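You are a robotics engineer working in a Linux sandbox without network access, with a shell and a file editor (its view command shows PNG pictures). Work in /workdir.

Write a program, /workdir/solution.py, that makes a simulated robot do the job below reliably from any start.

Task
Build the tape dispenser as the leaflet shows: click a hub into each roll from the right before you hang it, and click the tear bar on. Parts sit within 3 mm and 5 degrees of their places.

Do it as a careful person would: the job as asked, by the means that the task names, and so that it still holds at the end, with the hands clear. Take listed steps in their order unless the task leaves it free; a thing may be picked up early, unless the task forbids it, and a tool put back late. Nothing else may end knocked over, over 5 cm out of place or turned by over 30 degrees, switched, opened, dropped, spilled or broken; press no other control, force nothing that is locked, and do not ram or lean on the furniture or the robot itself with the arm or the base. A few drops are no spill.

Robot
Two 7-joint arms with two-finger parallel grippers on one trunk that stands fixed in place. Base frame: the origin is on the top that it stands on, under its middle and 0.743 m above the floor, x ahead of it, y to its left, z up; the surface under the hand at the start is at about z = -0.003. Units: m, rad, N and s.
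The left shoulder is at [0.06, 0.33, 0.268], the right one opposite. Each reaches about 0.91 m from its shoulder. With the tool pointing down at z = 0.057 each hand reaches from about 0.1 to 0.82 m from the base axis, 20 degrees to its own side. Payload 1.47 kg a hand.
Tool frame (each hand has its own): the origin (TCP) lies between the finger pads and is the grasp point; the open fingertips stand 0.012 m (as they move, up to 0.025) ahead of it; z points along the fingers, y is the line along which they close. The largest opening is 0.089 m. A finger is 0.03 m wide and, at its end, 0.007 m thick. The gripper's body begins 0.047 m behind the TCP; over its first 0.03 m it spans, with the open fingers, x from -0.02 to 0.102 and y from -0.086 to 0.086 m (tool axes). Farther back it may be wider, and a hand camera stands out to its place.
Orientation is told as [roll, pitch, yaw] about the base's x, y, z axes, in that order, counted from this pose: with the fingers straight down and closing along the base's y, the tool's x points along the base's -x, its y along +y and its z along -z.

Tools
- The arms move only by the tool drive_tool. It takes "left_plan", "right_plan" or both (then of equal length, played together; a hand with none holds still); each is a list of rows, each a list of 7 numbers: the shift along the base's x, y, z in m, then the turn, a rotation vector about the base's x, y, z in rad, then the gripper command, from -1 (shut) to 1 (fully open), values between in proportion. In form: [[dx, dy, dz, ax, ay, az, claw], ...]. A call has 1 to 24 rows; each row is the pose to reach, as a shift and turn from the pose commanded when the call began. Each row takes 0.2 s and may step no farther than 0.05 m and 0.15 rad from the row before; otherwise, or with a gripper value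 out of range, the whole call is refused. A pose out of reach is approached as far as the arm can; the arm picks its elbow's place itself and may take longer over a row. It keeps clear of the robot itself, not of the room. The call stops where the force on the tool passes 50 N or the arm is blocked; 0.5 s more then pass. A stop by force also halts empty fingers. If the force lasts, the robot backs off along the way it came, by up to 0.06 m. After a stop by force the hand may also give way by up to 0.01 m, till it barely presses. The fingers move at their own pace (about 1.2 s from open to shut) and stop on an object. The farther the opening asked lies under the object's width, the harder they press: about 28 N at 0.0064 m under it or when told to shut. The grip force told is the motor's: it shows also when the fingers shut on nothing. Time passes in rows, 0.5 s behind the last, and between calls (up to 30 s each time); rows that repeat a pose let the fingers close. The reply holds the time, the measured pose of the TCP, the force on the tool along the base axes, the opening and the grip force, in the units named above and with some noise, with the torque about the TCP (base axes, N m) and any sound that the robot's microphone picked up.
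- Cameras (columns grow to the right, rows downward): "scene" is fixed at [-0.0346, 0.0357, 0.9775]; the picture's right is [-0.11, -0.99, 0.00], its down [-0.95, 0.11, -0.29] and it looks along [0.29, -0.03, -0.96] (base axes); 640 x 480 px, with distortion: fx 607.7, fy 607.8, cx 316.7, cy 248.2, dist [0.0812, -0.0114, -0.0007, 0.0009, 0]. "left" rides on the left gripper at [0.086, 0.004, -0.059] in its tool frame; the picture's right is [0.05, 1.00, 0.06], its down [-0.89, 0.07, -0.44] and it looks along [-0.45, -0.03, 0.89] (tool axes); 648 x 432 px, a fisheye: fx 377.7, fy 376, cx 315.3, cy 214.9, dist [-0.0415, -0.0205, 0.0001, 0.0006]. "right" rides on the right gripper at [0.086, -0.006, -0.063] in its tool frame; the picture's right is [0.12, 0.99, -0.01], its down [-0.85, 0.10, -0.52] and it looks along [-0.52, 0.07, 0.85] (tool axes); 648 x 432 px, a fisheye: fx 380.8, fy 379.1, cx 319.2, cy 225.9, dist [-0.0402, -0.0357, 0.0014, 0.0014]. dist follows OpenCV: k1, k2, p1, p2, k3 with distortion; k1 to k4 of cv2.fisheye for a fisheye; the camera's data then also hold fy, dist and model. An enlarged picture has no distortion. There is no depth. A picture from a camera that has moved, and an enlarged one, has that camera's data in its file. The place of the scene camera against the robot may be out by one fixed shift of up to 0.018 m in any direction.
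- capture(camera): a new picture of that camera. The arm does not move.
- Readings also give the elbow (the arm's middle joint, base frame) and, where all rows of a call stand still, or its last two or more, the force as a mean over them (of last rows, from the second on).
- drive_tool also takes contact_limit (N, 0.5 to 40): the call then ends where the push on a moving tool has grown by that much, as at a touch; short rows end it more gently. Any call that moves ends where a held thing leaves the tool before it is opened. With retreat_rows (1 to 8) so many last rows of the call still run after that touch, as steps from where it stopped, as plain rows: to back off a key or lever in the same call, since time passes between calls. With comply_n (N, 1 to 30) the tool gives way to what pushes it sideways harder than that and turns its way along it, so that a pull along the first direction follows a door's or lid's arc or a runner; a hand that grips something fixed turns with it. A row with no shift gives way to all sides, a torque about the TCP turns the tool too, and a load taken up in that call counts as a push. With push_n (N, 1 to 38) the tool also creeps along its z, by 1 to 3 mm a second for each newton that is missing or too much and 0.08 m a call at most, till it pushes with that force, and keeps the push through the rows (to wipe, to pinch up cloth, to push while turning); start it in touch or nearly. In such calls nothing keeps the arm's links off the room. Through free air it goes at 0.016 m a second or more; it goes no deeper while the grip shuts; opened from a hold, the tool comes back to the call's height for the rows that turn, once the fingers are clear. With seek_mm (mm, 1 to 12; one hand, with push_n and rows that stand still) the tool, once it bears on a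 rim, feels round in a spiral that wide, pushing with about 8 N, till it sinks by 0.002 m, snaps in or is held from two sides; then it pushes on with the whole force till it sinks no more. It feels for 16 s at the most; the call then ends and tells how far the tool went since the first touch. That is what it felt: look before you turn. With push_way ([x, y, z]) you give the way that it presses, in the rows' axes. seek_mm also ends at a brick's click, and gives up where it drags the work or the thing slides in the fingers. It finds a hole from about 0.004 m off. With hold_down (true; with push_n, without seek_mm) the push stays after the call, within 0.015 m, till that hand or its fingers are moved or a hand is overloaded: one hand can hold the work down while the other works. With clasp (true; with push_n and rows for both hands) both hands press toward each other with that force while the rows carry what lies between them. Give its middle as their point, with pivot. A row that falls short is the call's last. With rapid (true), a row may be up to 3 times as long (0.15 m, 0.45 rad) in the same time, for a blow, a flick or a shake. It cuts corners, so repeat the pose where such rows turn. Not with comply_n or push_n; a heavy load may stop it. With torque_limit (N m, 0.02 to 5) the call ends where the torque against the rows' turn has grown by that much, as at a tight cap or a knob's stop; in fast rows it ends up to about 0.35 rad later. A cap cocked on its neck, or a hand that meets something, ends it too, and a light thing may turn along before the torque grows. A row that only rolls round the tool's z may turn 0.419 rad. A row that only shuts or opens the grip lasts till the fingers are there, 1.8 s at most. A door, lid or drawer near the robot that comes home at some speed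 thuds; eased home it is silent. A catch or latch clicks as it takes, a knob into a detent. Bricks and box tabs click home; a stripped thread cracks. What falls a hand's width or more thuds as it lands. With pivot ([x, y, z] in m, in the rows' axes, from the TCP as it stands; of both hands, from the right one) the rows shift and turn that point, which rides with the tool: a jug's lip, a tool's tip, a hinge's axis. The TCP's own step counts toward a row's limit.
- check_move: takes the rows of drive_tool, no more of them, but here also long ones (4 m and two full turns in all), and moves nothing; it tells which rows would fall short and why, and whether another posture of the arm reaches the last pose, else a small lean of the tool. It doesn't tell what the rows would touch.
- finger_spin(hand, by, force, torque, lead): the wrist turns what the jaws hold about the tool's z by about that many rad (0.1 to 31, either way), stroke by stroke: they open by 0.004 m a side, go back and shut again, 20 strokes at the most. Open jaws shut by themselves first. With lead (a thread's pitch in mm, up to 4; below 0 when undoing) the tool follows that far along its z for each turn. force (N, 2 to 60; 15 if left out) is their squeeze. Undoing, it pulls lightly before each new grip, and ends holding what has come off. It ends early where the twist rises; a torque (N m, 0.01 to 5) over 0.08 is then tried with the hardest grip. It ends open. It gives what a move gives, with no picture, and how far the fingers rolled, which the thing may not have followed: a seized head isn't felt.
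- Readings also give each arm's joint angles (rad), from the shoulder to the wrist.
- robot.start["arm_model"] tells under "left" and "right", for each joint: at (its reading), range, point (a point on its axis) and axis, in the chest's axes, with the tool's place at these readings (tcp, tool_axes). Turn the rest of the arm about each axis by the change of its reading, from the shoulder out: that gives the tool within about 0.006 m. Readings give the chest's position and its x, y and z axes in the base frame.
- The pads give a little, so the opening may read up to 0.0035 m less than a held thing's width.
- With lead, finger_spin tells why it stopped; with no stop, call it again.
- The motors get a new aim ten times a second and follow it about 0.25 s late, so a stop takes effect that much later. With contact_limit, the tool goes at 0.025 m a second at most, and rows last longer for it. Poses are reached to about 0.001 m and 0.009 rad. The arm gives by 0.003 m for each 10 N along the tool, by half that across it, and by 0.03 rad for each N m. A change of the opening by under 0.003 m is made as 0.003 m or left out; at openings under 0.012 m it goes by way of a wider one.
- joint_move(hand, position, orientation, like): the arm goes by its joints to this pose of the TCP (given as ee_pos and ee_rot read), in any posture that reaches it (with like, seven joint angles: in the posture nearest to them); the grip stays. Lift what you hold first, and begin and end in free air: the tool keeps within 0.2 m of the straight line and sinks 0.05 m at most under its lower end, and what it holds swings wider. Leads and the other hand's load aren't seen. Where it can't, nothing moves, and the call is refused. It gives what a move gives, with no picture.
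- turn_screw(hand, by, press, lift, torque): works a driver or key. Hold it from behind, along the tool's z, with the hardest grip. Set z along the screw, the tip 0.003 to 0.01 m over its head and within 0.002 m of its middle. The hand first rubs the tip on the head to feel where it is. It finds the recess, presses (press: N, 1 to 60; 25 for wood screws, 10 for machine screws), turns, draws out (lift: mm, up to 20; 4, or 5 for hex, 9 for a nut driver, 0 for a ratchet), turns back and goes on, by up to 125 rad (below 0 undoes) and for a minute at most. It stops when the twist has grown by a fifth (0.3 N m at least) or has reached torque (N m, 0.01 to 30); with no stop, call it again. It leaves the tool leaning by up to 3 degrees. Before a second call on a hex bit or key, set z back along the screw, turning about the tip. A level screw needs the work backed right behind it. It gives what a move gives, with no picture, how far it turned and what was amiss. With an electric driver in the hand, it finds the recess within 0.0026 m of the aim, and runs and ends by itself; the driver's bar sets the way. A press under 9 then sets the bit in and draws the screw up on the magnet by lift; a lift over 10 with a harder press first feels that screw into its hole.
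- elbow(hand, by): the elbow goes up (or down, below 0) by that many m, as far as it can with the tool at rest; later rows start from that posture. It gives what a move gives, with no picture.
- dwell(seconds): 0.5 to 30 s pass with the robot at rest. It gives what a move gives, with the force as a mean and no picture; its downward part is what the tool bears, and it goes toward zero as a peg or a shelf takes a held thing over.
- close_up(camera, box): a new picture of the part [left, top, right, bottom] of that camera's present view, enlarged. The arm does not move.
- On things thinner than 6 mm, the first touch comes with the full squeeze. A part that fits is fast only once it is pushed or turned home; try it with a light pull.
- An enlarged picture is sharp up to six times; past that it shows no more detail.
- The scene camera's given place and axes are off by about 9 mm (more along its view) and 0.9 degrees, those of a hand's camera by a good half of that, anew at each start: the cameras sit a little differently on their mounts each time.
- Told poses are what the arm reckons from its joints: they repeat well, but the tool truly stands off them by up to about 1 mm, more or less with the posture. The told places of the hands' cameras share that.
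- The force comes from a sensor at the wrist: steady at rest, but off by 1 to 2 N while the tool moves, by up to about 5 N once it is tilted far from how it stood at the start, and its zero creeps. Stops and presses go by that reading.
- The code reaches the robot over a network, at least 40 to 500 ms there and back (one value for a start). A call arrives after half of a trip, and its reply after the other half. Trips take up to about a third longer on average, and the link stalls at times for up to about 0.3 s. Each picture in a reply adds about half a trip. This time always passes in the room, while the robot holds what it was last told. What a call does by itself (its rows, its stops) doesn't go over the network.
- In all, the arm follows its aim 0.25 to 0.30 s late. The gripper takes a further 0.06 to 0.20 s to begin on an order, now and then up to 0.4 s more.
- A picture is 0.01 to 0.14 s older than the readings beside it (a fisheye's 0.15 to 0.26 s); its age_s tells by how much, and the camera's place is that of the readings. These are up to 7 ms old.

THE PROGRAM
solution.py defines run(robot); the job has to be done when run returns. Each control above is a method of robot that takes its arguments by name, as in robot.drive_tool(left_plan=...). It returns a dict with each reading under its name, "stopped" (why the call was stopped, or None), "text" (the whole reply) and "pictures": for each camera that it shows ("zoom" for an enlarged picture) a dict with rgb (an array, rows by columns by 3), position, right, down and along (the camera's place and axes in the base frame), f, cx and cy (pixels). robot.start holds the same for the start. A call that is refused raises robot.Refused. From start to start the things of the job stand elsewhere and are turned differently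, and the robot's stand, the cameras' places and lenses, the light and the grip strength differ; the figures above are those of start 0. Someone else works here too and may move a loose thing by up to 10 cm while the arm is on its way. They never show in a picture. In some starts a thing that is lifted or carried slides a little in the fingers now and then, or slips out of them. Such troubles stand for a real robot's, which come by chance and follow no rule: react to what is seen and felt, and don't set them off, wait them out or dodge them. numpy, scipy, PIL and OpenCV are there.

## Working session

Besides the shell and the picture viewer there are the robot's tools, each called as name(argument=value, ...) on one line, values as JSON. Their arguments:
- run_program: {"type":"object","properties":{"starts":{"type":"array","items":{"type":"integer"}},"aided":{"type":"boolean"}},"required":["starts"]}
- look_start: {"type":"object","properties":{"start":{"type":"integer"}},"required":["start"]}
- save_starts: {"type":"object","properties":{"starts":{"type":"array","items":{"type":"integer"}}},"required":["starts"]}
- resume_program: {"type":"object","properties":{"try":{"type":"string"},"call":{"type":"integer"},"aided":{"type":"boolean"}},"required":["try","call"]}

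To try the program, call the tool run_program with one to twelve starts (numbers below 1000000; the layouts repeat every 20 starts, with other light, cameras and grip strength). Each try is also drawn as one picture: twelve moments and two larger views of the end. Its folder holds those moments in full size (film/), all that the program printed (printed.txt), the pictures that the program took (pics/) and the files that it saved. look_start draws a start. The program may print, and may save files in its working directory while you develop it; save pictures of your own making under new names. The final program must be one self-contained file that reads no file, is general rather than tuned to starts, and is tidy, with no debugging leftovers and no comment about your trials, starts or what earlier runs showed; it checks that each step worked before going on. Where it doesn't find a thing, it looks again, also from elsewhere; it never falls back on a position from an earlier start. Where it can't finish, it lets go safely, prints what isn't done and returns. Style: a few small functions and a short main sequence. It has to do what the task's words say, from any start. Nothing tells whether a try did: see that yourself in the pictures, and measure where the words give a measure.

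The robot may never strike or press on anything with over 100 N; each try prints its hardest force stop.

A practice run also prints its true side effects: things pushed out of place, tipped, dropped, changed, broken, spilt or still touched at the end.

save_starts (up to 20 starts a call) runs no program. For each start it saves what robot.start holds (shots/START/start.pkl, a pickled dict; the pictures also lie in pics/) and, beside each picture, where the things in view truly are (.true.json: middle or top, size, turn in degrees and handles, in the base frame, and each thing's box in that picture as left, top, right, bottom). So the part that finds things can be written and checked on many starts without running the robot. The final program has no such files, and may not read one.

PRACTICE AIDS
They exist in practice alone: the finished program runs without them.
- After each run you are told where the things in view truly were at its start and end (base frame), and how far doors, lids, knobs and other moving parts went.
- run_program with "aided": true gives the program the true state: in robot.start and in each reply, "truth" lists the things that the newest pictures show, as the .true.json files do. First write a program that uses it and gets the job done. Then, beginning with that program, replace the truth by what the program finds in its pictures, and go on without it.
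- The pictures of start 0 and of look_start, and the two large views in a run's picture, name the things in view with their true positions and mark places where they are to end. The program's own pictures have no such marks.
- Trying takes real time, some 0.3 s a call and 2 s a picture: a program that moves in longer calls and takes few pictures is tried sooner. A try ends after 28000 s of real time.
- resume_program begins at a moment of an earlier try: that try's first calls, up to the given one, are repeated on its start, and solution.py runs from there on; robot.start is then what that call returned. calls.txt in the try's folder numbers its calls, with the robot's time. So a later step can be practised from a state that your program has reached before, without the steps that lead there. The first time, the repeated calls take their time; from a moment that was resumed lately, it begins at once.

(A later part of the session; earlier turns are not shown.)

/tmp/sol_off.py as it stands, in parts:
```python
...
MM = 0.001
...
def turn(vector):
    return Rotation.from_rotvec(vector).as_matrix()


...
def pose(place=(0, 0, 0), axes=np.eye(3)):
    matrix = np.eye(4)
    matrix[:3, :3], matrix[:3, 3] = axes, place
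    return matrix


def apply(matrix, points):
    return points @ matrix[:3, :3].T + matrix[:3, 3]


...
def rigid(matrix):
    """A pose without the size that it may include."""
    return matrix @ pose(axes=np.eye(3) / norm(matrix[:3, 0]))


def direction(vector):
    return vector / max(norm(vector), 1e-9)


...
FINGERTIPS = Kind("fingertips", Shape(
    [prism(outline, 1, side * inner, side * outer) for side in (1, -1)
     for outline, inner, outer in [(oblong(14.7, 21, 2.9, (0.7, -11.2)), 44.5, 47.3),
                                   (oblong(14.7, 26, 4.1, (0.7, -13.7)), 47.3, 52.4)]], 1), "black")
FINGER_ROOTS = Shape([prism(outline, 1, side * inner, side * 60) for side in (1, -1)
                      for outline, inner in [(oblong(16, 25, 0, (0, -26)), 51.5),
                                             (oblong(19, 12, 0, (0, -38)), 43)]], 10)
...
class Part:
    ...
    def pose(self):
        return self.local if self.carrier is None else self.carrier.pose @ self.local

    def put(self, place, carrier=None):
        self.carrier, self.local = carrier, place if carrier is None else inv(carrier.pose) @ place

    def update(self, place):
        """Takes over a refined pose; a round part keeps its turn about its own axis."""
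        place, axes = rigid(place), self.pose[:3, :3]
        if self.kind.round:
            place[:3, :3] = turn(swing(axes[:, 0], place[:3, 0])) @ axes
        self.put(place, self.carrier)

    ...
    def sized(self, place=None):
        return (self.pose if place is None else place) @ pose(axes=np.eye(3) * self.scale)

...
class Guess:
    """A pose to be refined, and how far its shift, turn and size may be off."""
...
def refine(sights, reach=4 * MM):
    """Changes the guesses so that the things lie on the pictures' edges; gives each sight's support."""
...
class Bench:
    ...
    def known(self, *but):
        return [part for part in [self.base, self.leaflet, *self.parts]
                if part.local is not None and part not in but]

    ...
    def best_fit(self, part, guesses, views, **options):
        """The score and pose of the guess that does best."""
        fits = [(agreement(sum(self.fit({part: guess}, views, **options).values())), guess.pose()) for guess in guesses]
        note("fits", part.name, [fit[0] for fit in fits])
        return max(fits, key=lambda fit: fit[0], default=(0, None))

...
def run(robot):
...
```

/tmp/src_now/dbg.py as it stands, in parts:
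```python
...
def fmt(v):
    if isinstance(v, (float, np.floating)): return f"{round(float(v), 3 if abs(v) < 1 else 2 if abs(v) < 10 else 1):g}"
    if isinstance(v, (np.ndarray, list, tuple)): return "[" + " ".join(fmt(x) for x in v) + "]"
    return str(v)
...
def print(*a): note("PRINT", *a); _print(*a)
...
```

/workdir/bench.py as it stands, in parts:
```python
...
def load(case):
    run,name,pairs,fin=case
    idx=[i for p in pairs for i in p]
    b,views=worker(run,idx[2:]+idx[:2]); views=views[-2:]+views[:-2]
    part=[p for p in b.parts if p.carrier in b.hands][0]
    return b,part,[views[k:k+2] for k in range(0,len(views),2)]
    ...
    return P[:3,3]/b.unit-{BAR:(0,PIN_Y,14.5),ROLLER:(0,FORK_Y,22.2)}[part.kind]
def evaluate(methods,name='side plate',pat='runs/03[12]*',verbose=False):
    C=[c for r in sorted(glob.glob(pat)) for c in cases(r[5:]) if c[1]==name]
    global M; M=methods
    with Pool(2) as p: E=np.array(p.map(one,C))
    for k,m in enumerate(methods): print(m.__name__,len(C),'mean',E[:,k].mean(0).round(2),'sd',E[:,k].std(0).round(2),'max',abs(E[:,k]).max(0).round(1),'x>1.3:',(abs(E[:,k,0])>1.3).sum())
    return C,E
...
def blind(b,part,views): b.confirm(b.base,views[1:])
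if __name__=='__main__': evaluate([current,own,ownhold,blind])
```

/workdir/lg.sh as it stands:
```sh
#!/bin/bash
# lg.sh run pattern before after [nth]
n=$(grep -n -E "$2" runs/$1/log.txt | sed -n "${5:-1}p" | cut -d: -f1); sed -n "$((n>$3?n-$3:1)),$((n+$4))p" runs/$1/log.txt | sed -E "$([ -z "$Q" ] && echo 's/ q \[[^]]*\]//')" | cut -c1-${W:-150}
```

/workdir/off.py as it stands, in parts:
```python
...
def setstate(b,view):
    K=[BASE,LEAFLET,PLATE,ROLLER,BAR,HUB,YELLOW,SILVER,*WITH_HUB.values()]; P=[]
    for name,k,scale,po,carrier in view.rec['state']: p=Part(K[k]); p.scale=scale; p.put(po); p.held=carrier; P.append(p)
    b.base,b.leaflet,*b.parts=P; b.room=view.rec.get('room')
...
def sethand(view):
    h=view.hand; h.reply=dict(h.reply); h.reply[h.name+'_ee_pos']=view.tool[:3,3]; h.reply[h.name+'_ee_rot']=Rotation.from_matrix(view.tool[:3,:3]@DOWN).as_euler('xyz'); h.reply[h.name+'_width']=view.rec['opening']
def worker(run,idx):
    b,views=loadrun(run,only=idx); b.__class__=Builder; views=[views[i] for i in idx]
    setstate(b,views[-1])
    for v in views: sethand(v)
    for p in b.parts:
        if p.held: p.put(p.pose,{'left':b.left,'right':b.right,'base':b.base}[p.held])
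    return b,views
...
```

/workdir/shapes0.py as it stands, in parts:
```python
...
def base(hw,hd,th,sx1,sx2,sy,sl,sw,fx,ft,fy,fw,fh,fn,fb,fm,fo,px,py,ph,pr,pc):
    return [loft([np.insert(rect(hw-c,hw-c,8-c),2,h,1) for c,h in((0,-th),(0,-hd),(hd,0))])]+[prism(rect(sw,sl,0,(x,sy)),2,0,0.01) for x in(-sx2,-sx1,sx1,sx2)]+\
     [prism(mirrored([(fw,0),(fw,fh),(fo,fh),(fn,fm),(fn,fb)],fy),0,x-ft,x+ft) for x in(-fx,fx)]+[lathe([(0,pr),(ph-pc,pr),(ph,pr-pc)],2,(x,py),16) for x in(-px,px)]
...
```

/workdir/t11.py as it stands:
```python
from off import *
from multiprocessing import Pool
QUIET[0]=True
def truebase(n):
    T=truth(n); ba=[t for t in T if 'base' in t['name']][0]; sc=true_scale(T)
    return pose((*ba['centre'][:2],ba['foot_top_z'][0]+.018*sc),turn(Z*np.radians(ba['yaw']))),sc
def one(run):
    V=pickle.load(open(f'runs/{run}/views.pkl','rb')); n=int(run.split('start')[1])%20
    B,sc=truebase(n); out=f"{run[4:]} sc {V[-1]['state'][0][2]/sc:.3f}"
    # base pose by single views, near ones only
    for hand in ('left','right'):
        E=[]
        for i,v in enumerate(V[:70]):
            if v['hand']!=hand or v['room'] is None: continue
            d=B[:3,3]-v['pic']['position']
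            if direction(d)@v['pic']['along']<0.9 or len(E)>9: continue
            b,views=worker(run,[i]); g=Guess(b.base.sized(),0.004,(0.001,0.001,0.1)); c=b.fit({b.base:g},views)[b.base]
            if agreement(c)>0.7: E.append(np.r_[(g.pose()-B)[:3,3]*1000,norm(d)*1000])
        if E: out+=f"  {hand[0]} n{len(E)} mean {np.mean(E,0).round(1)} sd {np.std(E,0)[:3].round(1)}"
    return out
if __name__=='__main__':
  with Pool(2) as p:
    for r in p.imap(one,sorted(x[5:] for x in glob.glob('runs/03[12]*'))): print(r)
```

View /workdir/v/a.png

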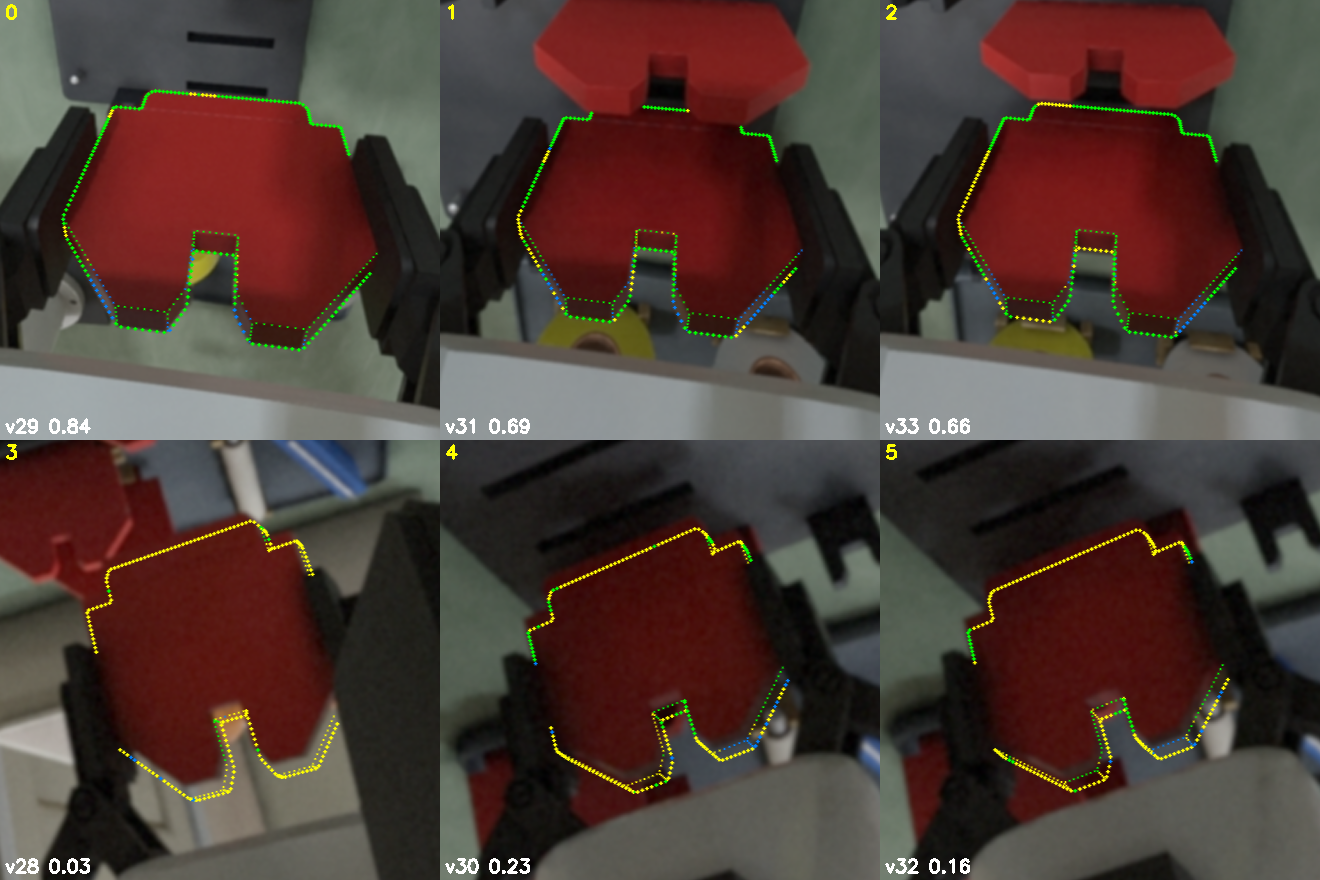

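```bash
cd /workdir && cat > t17.py <<'E'
from bench import *
from t11 import truebase
class LS(Sight):
    def to_camera(s, extra=None):
        camera, place = (0, 0) if extra is None else (extra[:6], extra[6:])
        return s.camera.pose(camera) @ s.link @ s.place.pose(place) @ s.offset
def bundle(b,views,shift,fingers,leaflet,parts=False):
    cams={h:Guess(inv(h.mount),shift,0.01) for h in b.hands}
    G={b.base:Guess(b.base.sized(),0.005,(0,0,0.05),0.02)}
    if leaflet: G[b.leaflet]=Guess(b.leaflet.pose,0.005,0.02)
    if parts: G.update({p:Guess(p.sized(),0.005,0.05,0.02) for p in b.known(b.base,b.leaflet)})
    F=Guess(pose(axes=turn(Y*-0.003)),0,0); ss=[]
    for v in views:
        for p,g in G.items():
            others=[apply(t.sized(),t.kind.shape.triangles) for t in b.known(p)]
            s=LS(v,p.kind,cams[v.hand],g,pose(),apply(v.from_world,np.vstack(v.grippers+others))); s.link=inv(v.tool); ss.append(s)
        if fingers:
            s=LS(v,FINGERTIPS,cams[v.hand],F,pose(),apply(inv(v.hand.mount),FINGER_ROOTS.triangles)); s.link=np.eye(4); ss.append(s)
    for r in (6,3): refine(ss,r*MM)
    for h,c in cams.items(): h.mount=inv(c.pose())
    b.base.scale=norm(G[b.base].pose()[:3,0]); b.base.put(rigid(G[b.base].pose()))
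VAR=[None,(0,0,0),(0,0,1),(.003,1,1),(0,0,1,1),(.003,1,1,1)]
def one(run):
    V=pickle.load(open(f'runs/{run}/views.pkl','rb')); n=int(run.split('start')[1])%20; B,sc=truebase(n)
    k=[i for i,v in enumerate(V) if v['room'] is not None][0]
    def ok(v): d=B[:3,3]-v['pic']['position']; return direction(d)@v['pic']['along']>0.93
    test=[i for h in ('left','right') for i in [i for i in range(k+12,k+60) if V[i]['hand']==h and ok(V[i])][::2][:5]]
    b,views=worker(run,test+list(range(k-6,k+2))+[k+12]); tv,sv=views[:len(test)],views[len(test):-1]; R=[]
    for var in VAR:
        setstate(b,views[-1])
        for h in b.hands: h.mount=[v for v in V[k:] if v['hand']==h.name][0]['mount']
        if var: bundle(b,sv,*var)
        s,P=b.base.scale,b.base.pose; E={h:[] for h in b.hands}
        for v in tv:
            setstate(b,v); b.base.scale=s; 
            score,Q=b.best_fit(b.base,[Guess(pose(w*.003)@b.base.sized(P),0.004,(0.001,0.001,0.1)) for w in (0*X,X,Y,-X,-Y)],[v]); e=(Q-B)[:3,3]*1000
            d=direction(B[:3,3]-v.rec['pic']['position']); E[v.hand].append(norm(e-(e@d)*d))
        R.append([np.median(E[h]) for h in b.hands]+[(s/sc-1)*1000])
    return R
if __name__=='__main__':
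    runs=sorted(x[5:] for x in glob.glob('runs/03[12]*'))
    with Pool(2) as p: R=np.array(p.map(one,runs))
    for k,v in enumerate(VAR): print(v,'L',R[:,k,0].mean().round(2),R[:,k,0].max().round(1),'R',R[:,k,1].round(1),R[:,k,1].mean().round(2),'scale',R[:,k,2].mean().round(1),R[:,k,2].std().round(1))
E
time python3 t17.py
```

```text
None L 0.86 1.5 R [0.7 3.  0.8 1.8 0.5 0.4 0.4 0.5 0.9 3.1 0.5 1.1] 1.14 scale -5.0 3.6
(0, 0, 0) L 0.88 2.3 R [1.  1.9 1.2 0.6 0.8 1.5 1.3 1.1 1.  1.2 1.3 1.3] 1.18 scale -7.4 1.9
(0, 0, 1) L 0.85 2.2 R [1.  0.8 1.3 0.6 0.8 0.9 2.8 0.8 0.8 1.4 1.4 1.4] 1.17 scale -6.9 1.6
(0.003, 1, 1) L 0.83 2.2 R [1.1 0.9 1.2 0.7 0.9 0.9 2.6 0.7 1.  1.1 1.2 1.5] 1.14 scale -6.8 1.6
(0, 0, 1, 1) L 0.93 2.3 R [1.2 0.9 2.2 0.7 1.7 0.6 2.3 0.7 0.8 1.2 1.4 1.3] 1.24 scale -6.6 1.8
(0.003, 1, 1, 1) L 0.88 2.2 R [1.2 0.6 2.  0.8 1.5 0.7 2.2 0.6 0.9 0.6 1.2 1.2] 1.12 scale -6.6 1.9
real	3m5.188s
user	6m5.769s
sys	0m1.120s
```

```bash
cd /workdir && W=125 ./lg.sh 032_start33 "PRINT Setback" 4 110 1 | grep -E "STEP|PRINT|found|^hold|chose|SHORT|SOUGHT|INSPECT|left the|^off|'contact_limit': 6" | head -40; echo; W=125 ./lg.sh 032_start33 "PRINT Setback" 100 0 2 | grep -E "^hold silver|CLICK|SHORT"
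```

```text
KEYS {'stopped in row 3 (left hand)': 'the held thing left the tool; the commanded pose is now the measured one'}
PRINT Setback: the left hand did not arrive: stopped in row 3 (left hand): the held thing left the tool; the commanded pose i
chose 2.08 right [0.39 -0.08 0.297] [-0.014 0.027 0] 1.58
chose 1.9 left [0.34 0.22 0.217] [-0.437 -0 0] -1.57
chose 2.05 right [0.39 0.06 0.297] [-0.31 0.028 0] 1.58
chose 2.08 left [0.34 0.29 0.217] [-0.51 -0 0] -1.57
found side plate [0.369 -0.062 0.022] [1 -0.005 -0.002]
chose 5.1 right [0.369 -0.054 0.035] [0.002 -0.005 0] 1.49
  #147 r 325.6 [368.4 -54 35.3] [0.009 -0.026 1.5] F [0.0, 0.0, 0.3] w 88.8 {'contact_limit': 6}
chose 0.584 right [0.354 -0.063 0.262] [0.784 -0 0] -2.32
hold side plate 0.878 0.878 [0.479 0.314 -0.563] [0.01 0.01 0.001] [8.56 0.314 12.1]
  #164 l 360.2 [364.5 19.2 228.4] [0.785 -0.004 -3.14] F [1.0, 0.4, 0.1] w 17.5 {'contact_limit': 6}
chose 0.266 left [0.354 -0.025 0.069] [-0.063 -0.743 0] 3.06
chose 2.29 right [0.34 -0.29 0.217] [0.513 -0 0] 1.57
hold side plate 0.299 0.51 [9.53 0.163 4.48] [-0.008 0.543 -0.013] [4.77 0.163 33.9]
off [-60.5 -0.872 71.9] [0.009 -0.547 0.017]
hold side plate 0.478 0.796 [0.387 0.117 -3.13] [0.011 0.157 0.009] [5.51 -0.136 30.8]
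off [7.45 -0 0.873] [-0.012 -0.143 -0.021]
hold side plate 0.85 0.773 [1.91 -0.233 -1.74] [-0.009 0.014 -0.009] [5.62 -0.181 30.5]
off [0.529 -0.096 -0.363] [0.006 -0.005 0.014]
SHORT side plate [0.175 0.302 -0.112]

hold silver roll 0.756 0.865 [3.4 -0.193 2.28] [-0.034 0.001 -0.006] [1.27 -0.193 5.67]
hold silver roll 0.854 0.854 [1.61 1.04 -1.54] [-0.029 -0.005 0.008] [1.24 -0.013 5.79]
SHORT hub [-1.66 -0.08 -0.178]
CLICK True 17.7 26.4
hold silver roll 0.679 0.873 [5.58 0.89 -0.503] [-0.033 -0.003 0.006] [6.82 0.003 6.04]
```

```bash
cd /workdir && cat > t16.py <<'E'
from t13 import *
S.note=lambda *a: a[0] in('hold',) and print('  ',fmt(a[2]),fmt(a[3]),end='')
for pairs in ([[22,23],[24,25]][:0]+[[20,21],[22,23]],[[28,29],[30,31],[32,33]]):
  for m in (current,reg,stiff,own):
    b,part,P=load(('032_start36','',pairs,None))
    for views in P:
        for v in views: sethand(v)
        m(b,part,views)
    print(' ',m.__name__,(part.local[:3,3]*1000).round(1), part.local[:3,0])
E
python3 t16.py;  sed -n '236,284p' runs/032_start36/log.txt | sed -E 's/ q \[[^]]*\]//' | grep -v "  #" | cut -c1-100
```

```text
   0.525 0.557   0.515 0.515  current [-1.8 -0.3  5.4] [-1.    -0.004  0.017]
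   0.780 0.780   0.652 0.713  reg [-1.6  0.   5.3] [-1.     0.     0.008]
   0.732 0.739   0.654 0.656  stiff [-1.6  0.1  5.3] [-1.     0.002  0.01 ]
   0.754 0.630   0.617 0.684  own [-1.7 -0.   5.5] [-1.    -0.001  0.017]
   0.546 0.813   0.504 0.672   0.682 0.743  current [-1.8 -0.  11.1] [-0.999  0.015 -0.035]
   0.785 0.787   0.779 0.748   0.738 0.738  reg [-1.1 -0.1  6. ] [-1.     0.01  -0.019]
   0.783 0.783   0.786 0.619   0.733 0.733  stiff [-1.3 -0.   6. ] [-1.     0.009 -0.018]
   0.824 0.824   0.733 0.644   0.678 0.652  own [-1.  -0.   5.8] [-1.     0.009 -0.019]
PRINT Setback: the side plate does not sit in its place.
chose 0.04 left [0.305 0.035 0.046] [0.027 0.01 -0] -1.69
  view 36 left
confirm side plate [0.121] [145] [1.19 -0.999 -8.93 13.5 58.6 -10]
confirm side plate [0.076] [167] [-1.01 -4.09 -1.31 -124 91.7 -35.8]
confirm side plate [0.202] [221] [5.52 5.83 17.4 -223.3 66.9 81.6]
confirm side plate [0.055] [177] [2.23 8.82 3.1 -227.7 177.1 -28.5]
confirm side plate [0.25] [152] [-1.26 -9.18 -7.85 -38.6 100.9 -62.4]
PRINT Setback: the side plate is not where it was.
chose 2.01 left [0.29 0.08 0.296] [0.031 -0.028 0] -1.56
  view 37 left
chose 2.05 left [0.39 0.08 0.296] [0.035 0.154 -0] -1.64
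  view 38 left
fits side plate [0.432 0.202 0.17 0.232 0.161 0.179 0.128 0.285]
  view 39 left
confirm side plate [0.42 0.449 0.4] [106 183 150] [-0.701 0.192 3.36 -4.98 -0.706 28]
confirm side plate [0.485 0.406 0.326] [53 80 72] [-4.83 2.94 -3.66 55.9 56.9 -3.78]
confirm side plate [0.148 0.354 0.311] [122 136 136] [1.93 -0.615 6.29 18.2 -100.3 -52.3]
confirm side plate [0.265 0.26 0.325] [108 150 153] [0.19 -1.33 0.739 4.34 7.31 -30.9]
confirm side plate [0.105 0.216 0.07] [138 184 187] [-2.27 1.15 4.14 66.9 22.9 -9.69]
confirm side plate [0.345 0.31 0.43] [70 170 165] [6.37 -0.688 -4.58 -40.2 -147.6 8.29]
confirm side plate [0.21 0.347 0.434] [94 124 129] [-0.609 0.688 -3.57 -19.8 51.7 26.3]
fits side plate [0.202 0.17 0.232 0.161 0.179 0.128 0.285 0.073]
fits side plate [0.518 0.489 0.366 0.148 0.325 0.268 0.181 0.229]
  view 40 left
confirm side plate [0.832 0.751 0.601] [217 216 216] [-1.23 2.64 -7.72 8.21 54.4 16.7]
confirm side plate [0.198 0.378 0.298] [190 227 227] [-1.43 1.2 -0.87 -46.1 -16.1 -2.23]
confirm side plate [0.342 0.23 0.143] [220 228 228] [0.15 -0.66 2.42 -9.34 -28.3 11.4]
confirm side plate [0.23 0.251 0.178] [174 210 205] [0.21 -0.442 0.163 -1.66 5.95 -18.7]
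confirm side plate [0.332 0.622 0.233] [182 220 198] [-3.28 1.2 -2.8 17.5 19.7 -1.66]
confirm side plate [0.388 0.43 0.319] [169 178 135] [0.186 0.934 -7.39 -96.5 73.2 11.4]
confirm side plate [0.578 0.453 0.439] [221 223 226] [2.18 0.587 -4.07 -20.6 93.1 24.2]
confirm side plate [0.148 0.172 0.179] [185 225 225] [1.23 0.32 -3.54 3.13 -2.87 4.87]
fits side plate [0.489 0.366 0.148 0.268 0.181 0.229 0.182 0.141]
  view 41 left
confirm side plate [0.341 0.564 0.527] [135 150 150] [3.95 0.773 -6.47 -3.69 -146.6 -0.881]
confirm side plate [0.42 0.328 0.368] [227 207 225] [0.289 -0.314 10.8 36.5 -32.4 -27.1]
confirm side plate [0.19 0.106 0.09] [153 188 168] [1.35 -0.519 -3.46 -6.77 -56.8 20.9]
confirm side plate [0.044 0.487 0.618] [142 203 203] [3.04 -0.531 0.502 -5.46 -170.1 -33.8]
confirm side plate [0.085 0.073 0.053] [140 151 151] [-1.24 -1.16 -1.2 -55.7 73.8 52.2]
confirm side plate [0.358 0.254 0.269] [227 201 216] [0.885 0.136 5 37.1 -13.9 -14.4]
confirm side plate [0.488 0.208 0.297] [222 160 193] [3.83 2.39 -0.502 23.9 -47.3 -15.2]
found side plate [0.421 0.192 0.056] [0.06 -0.206 0.977]
```

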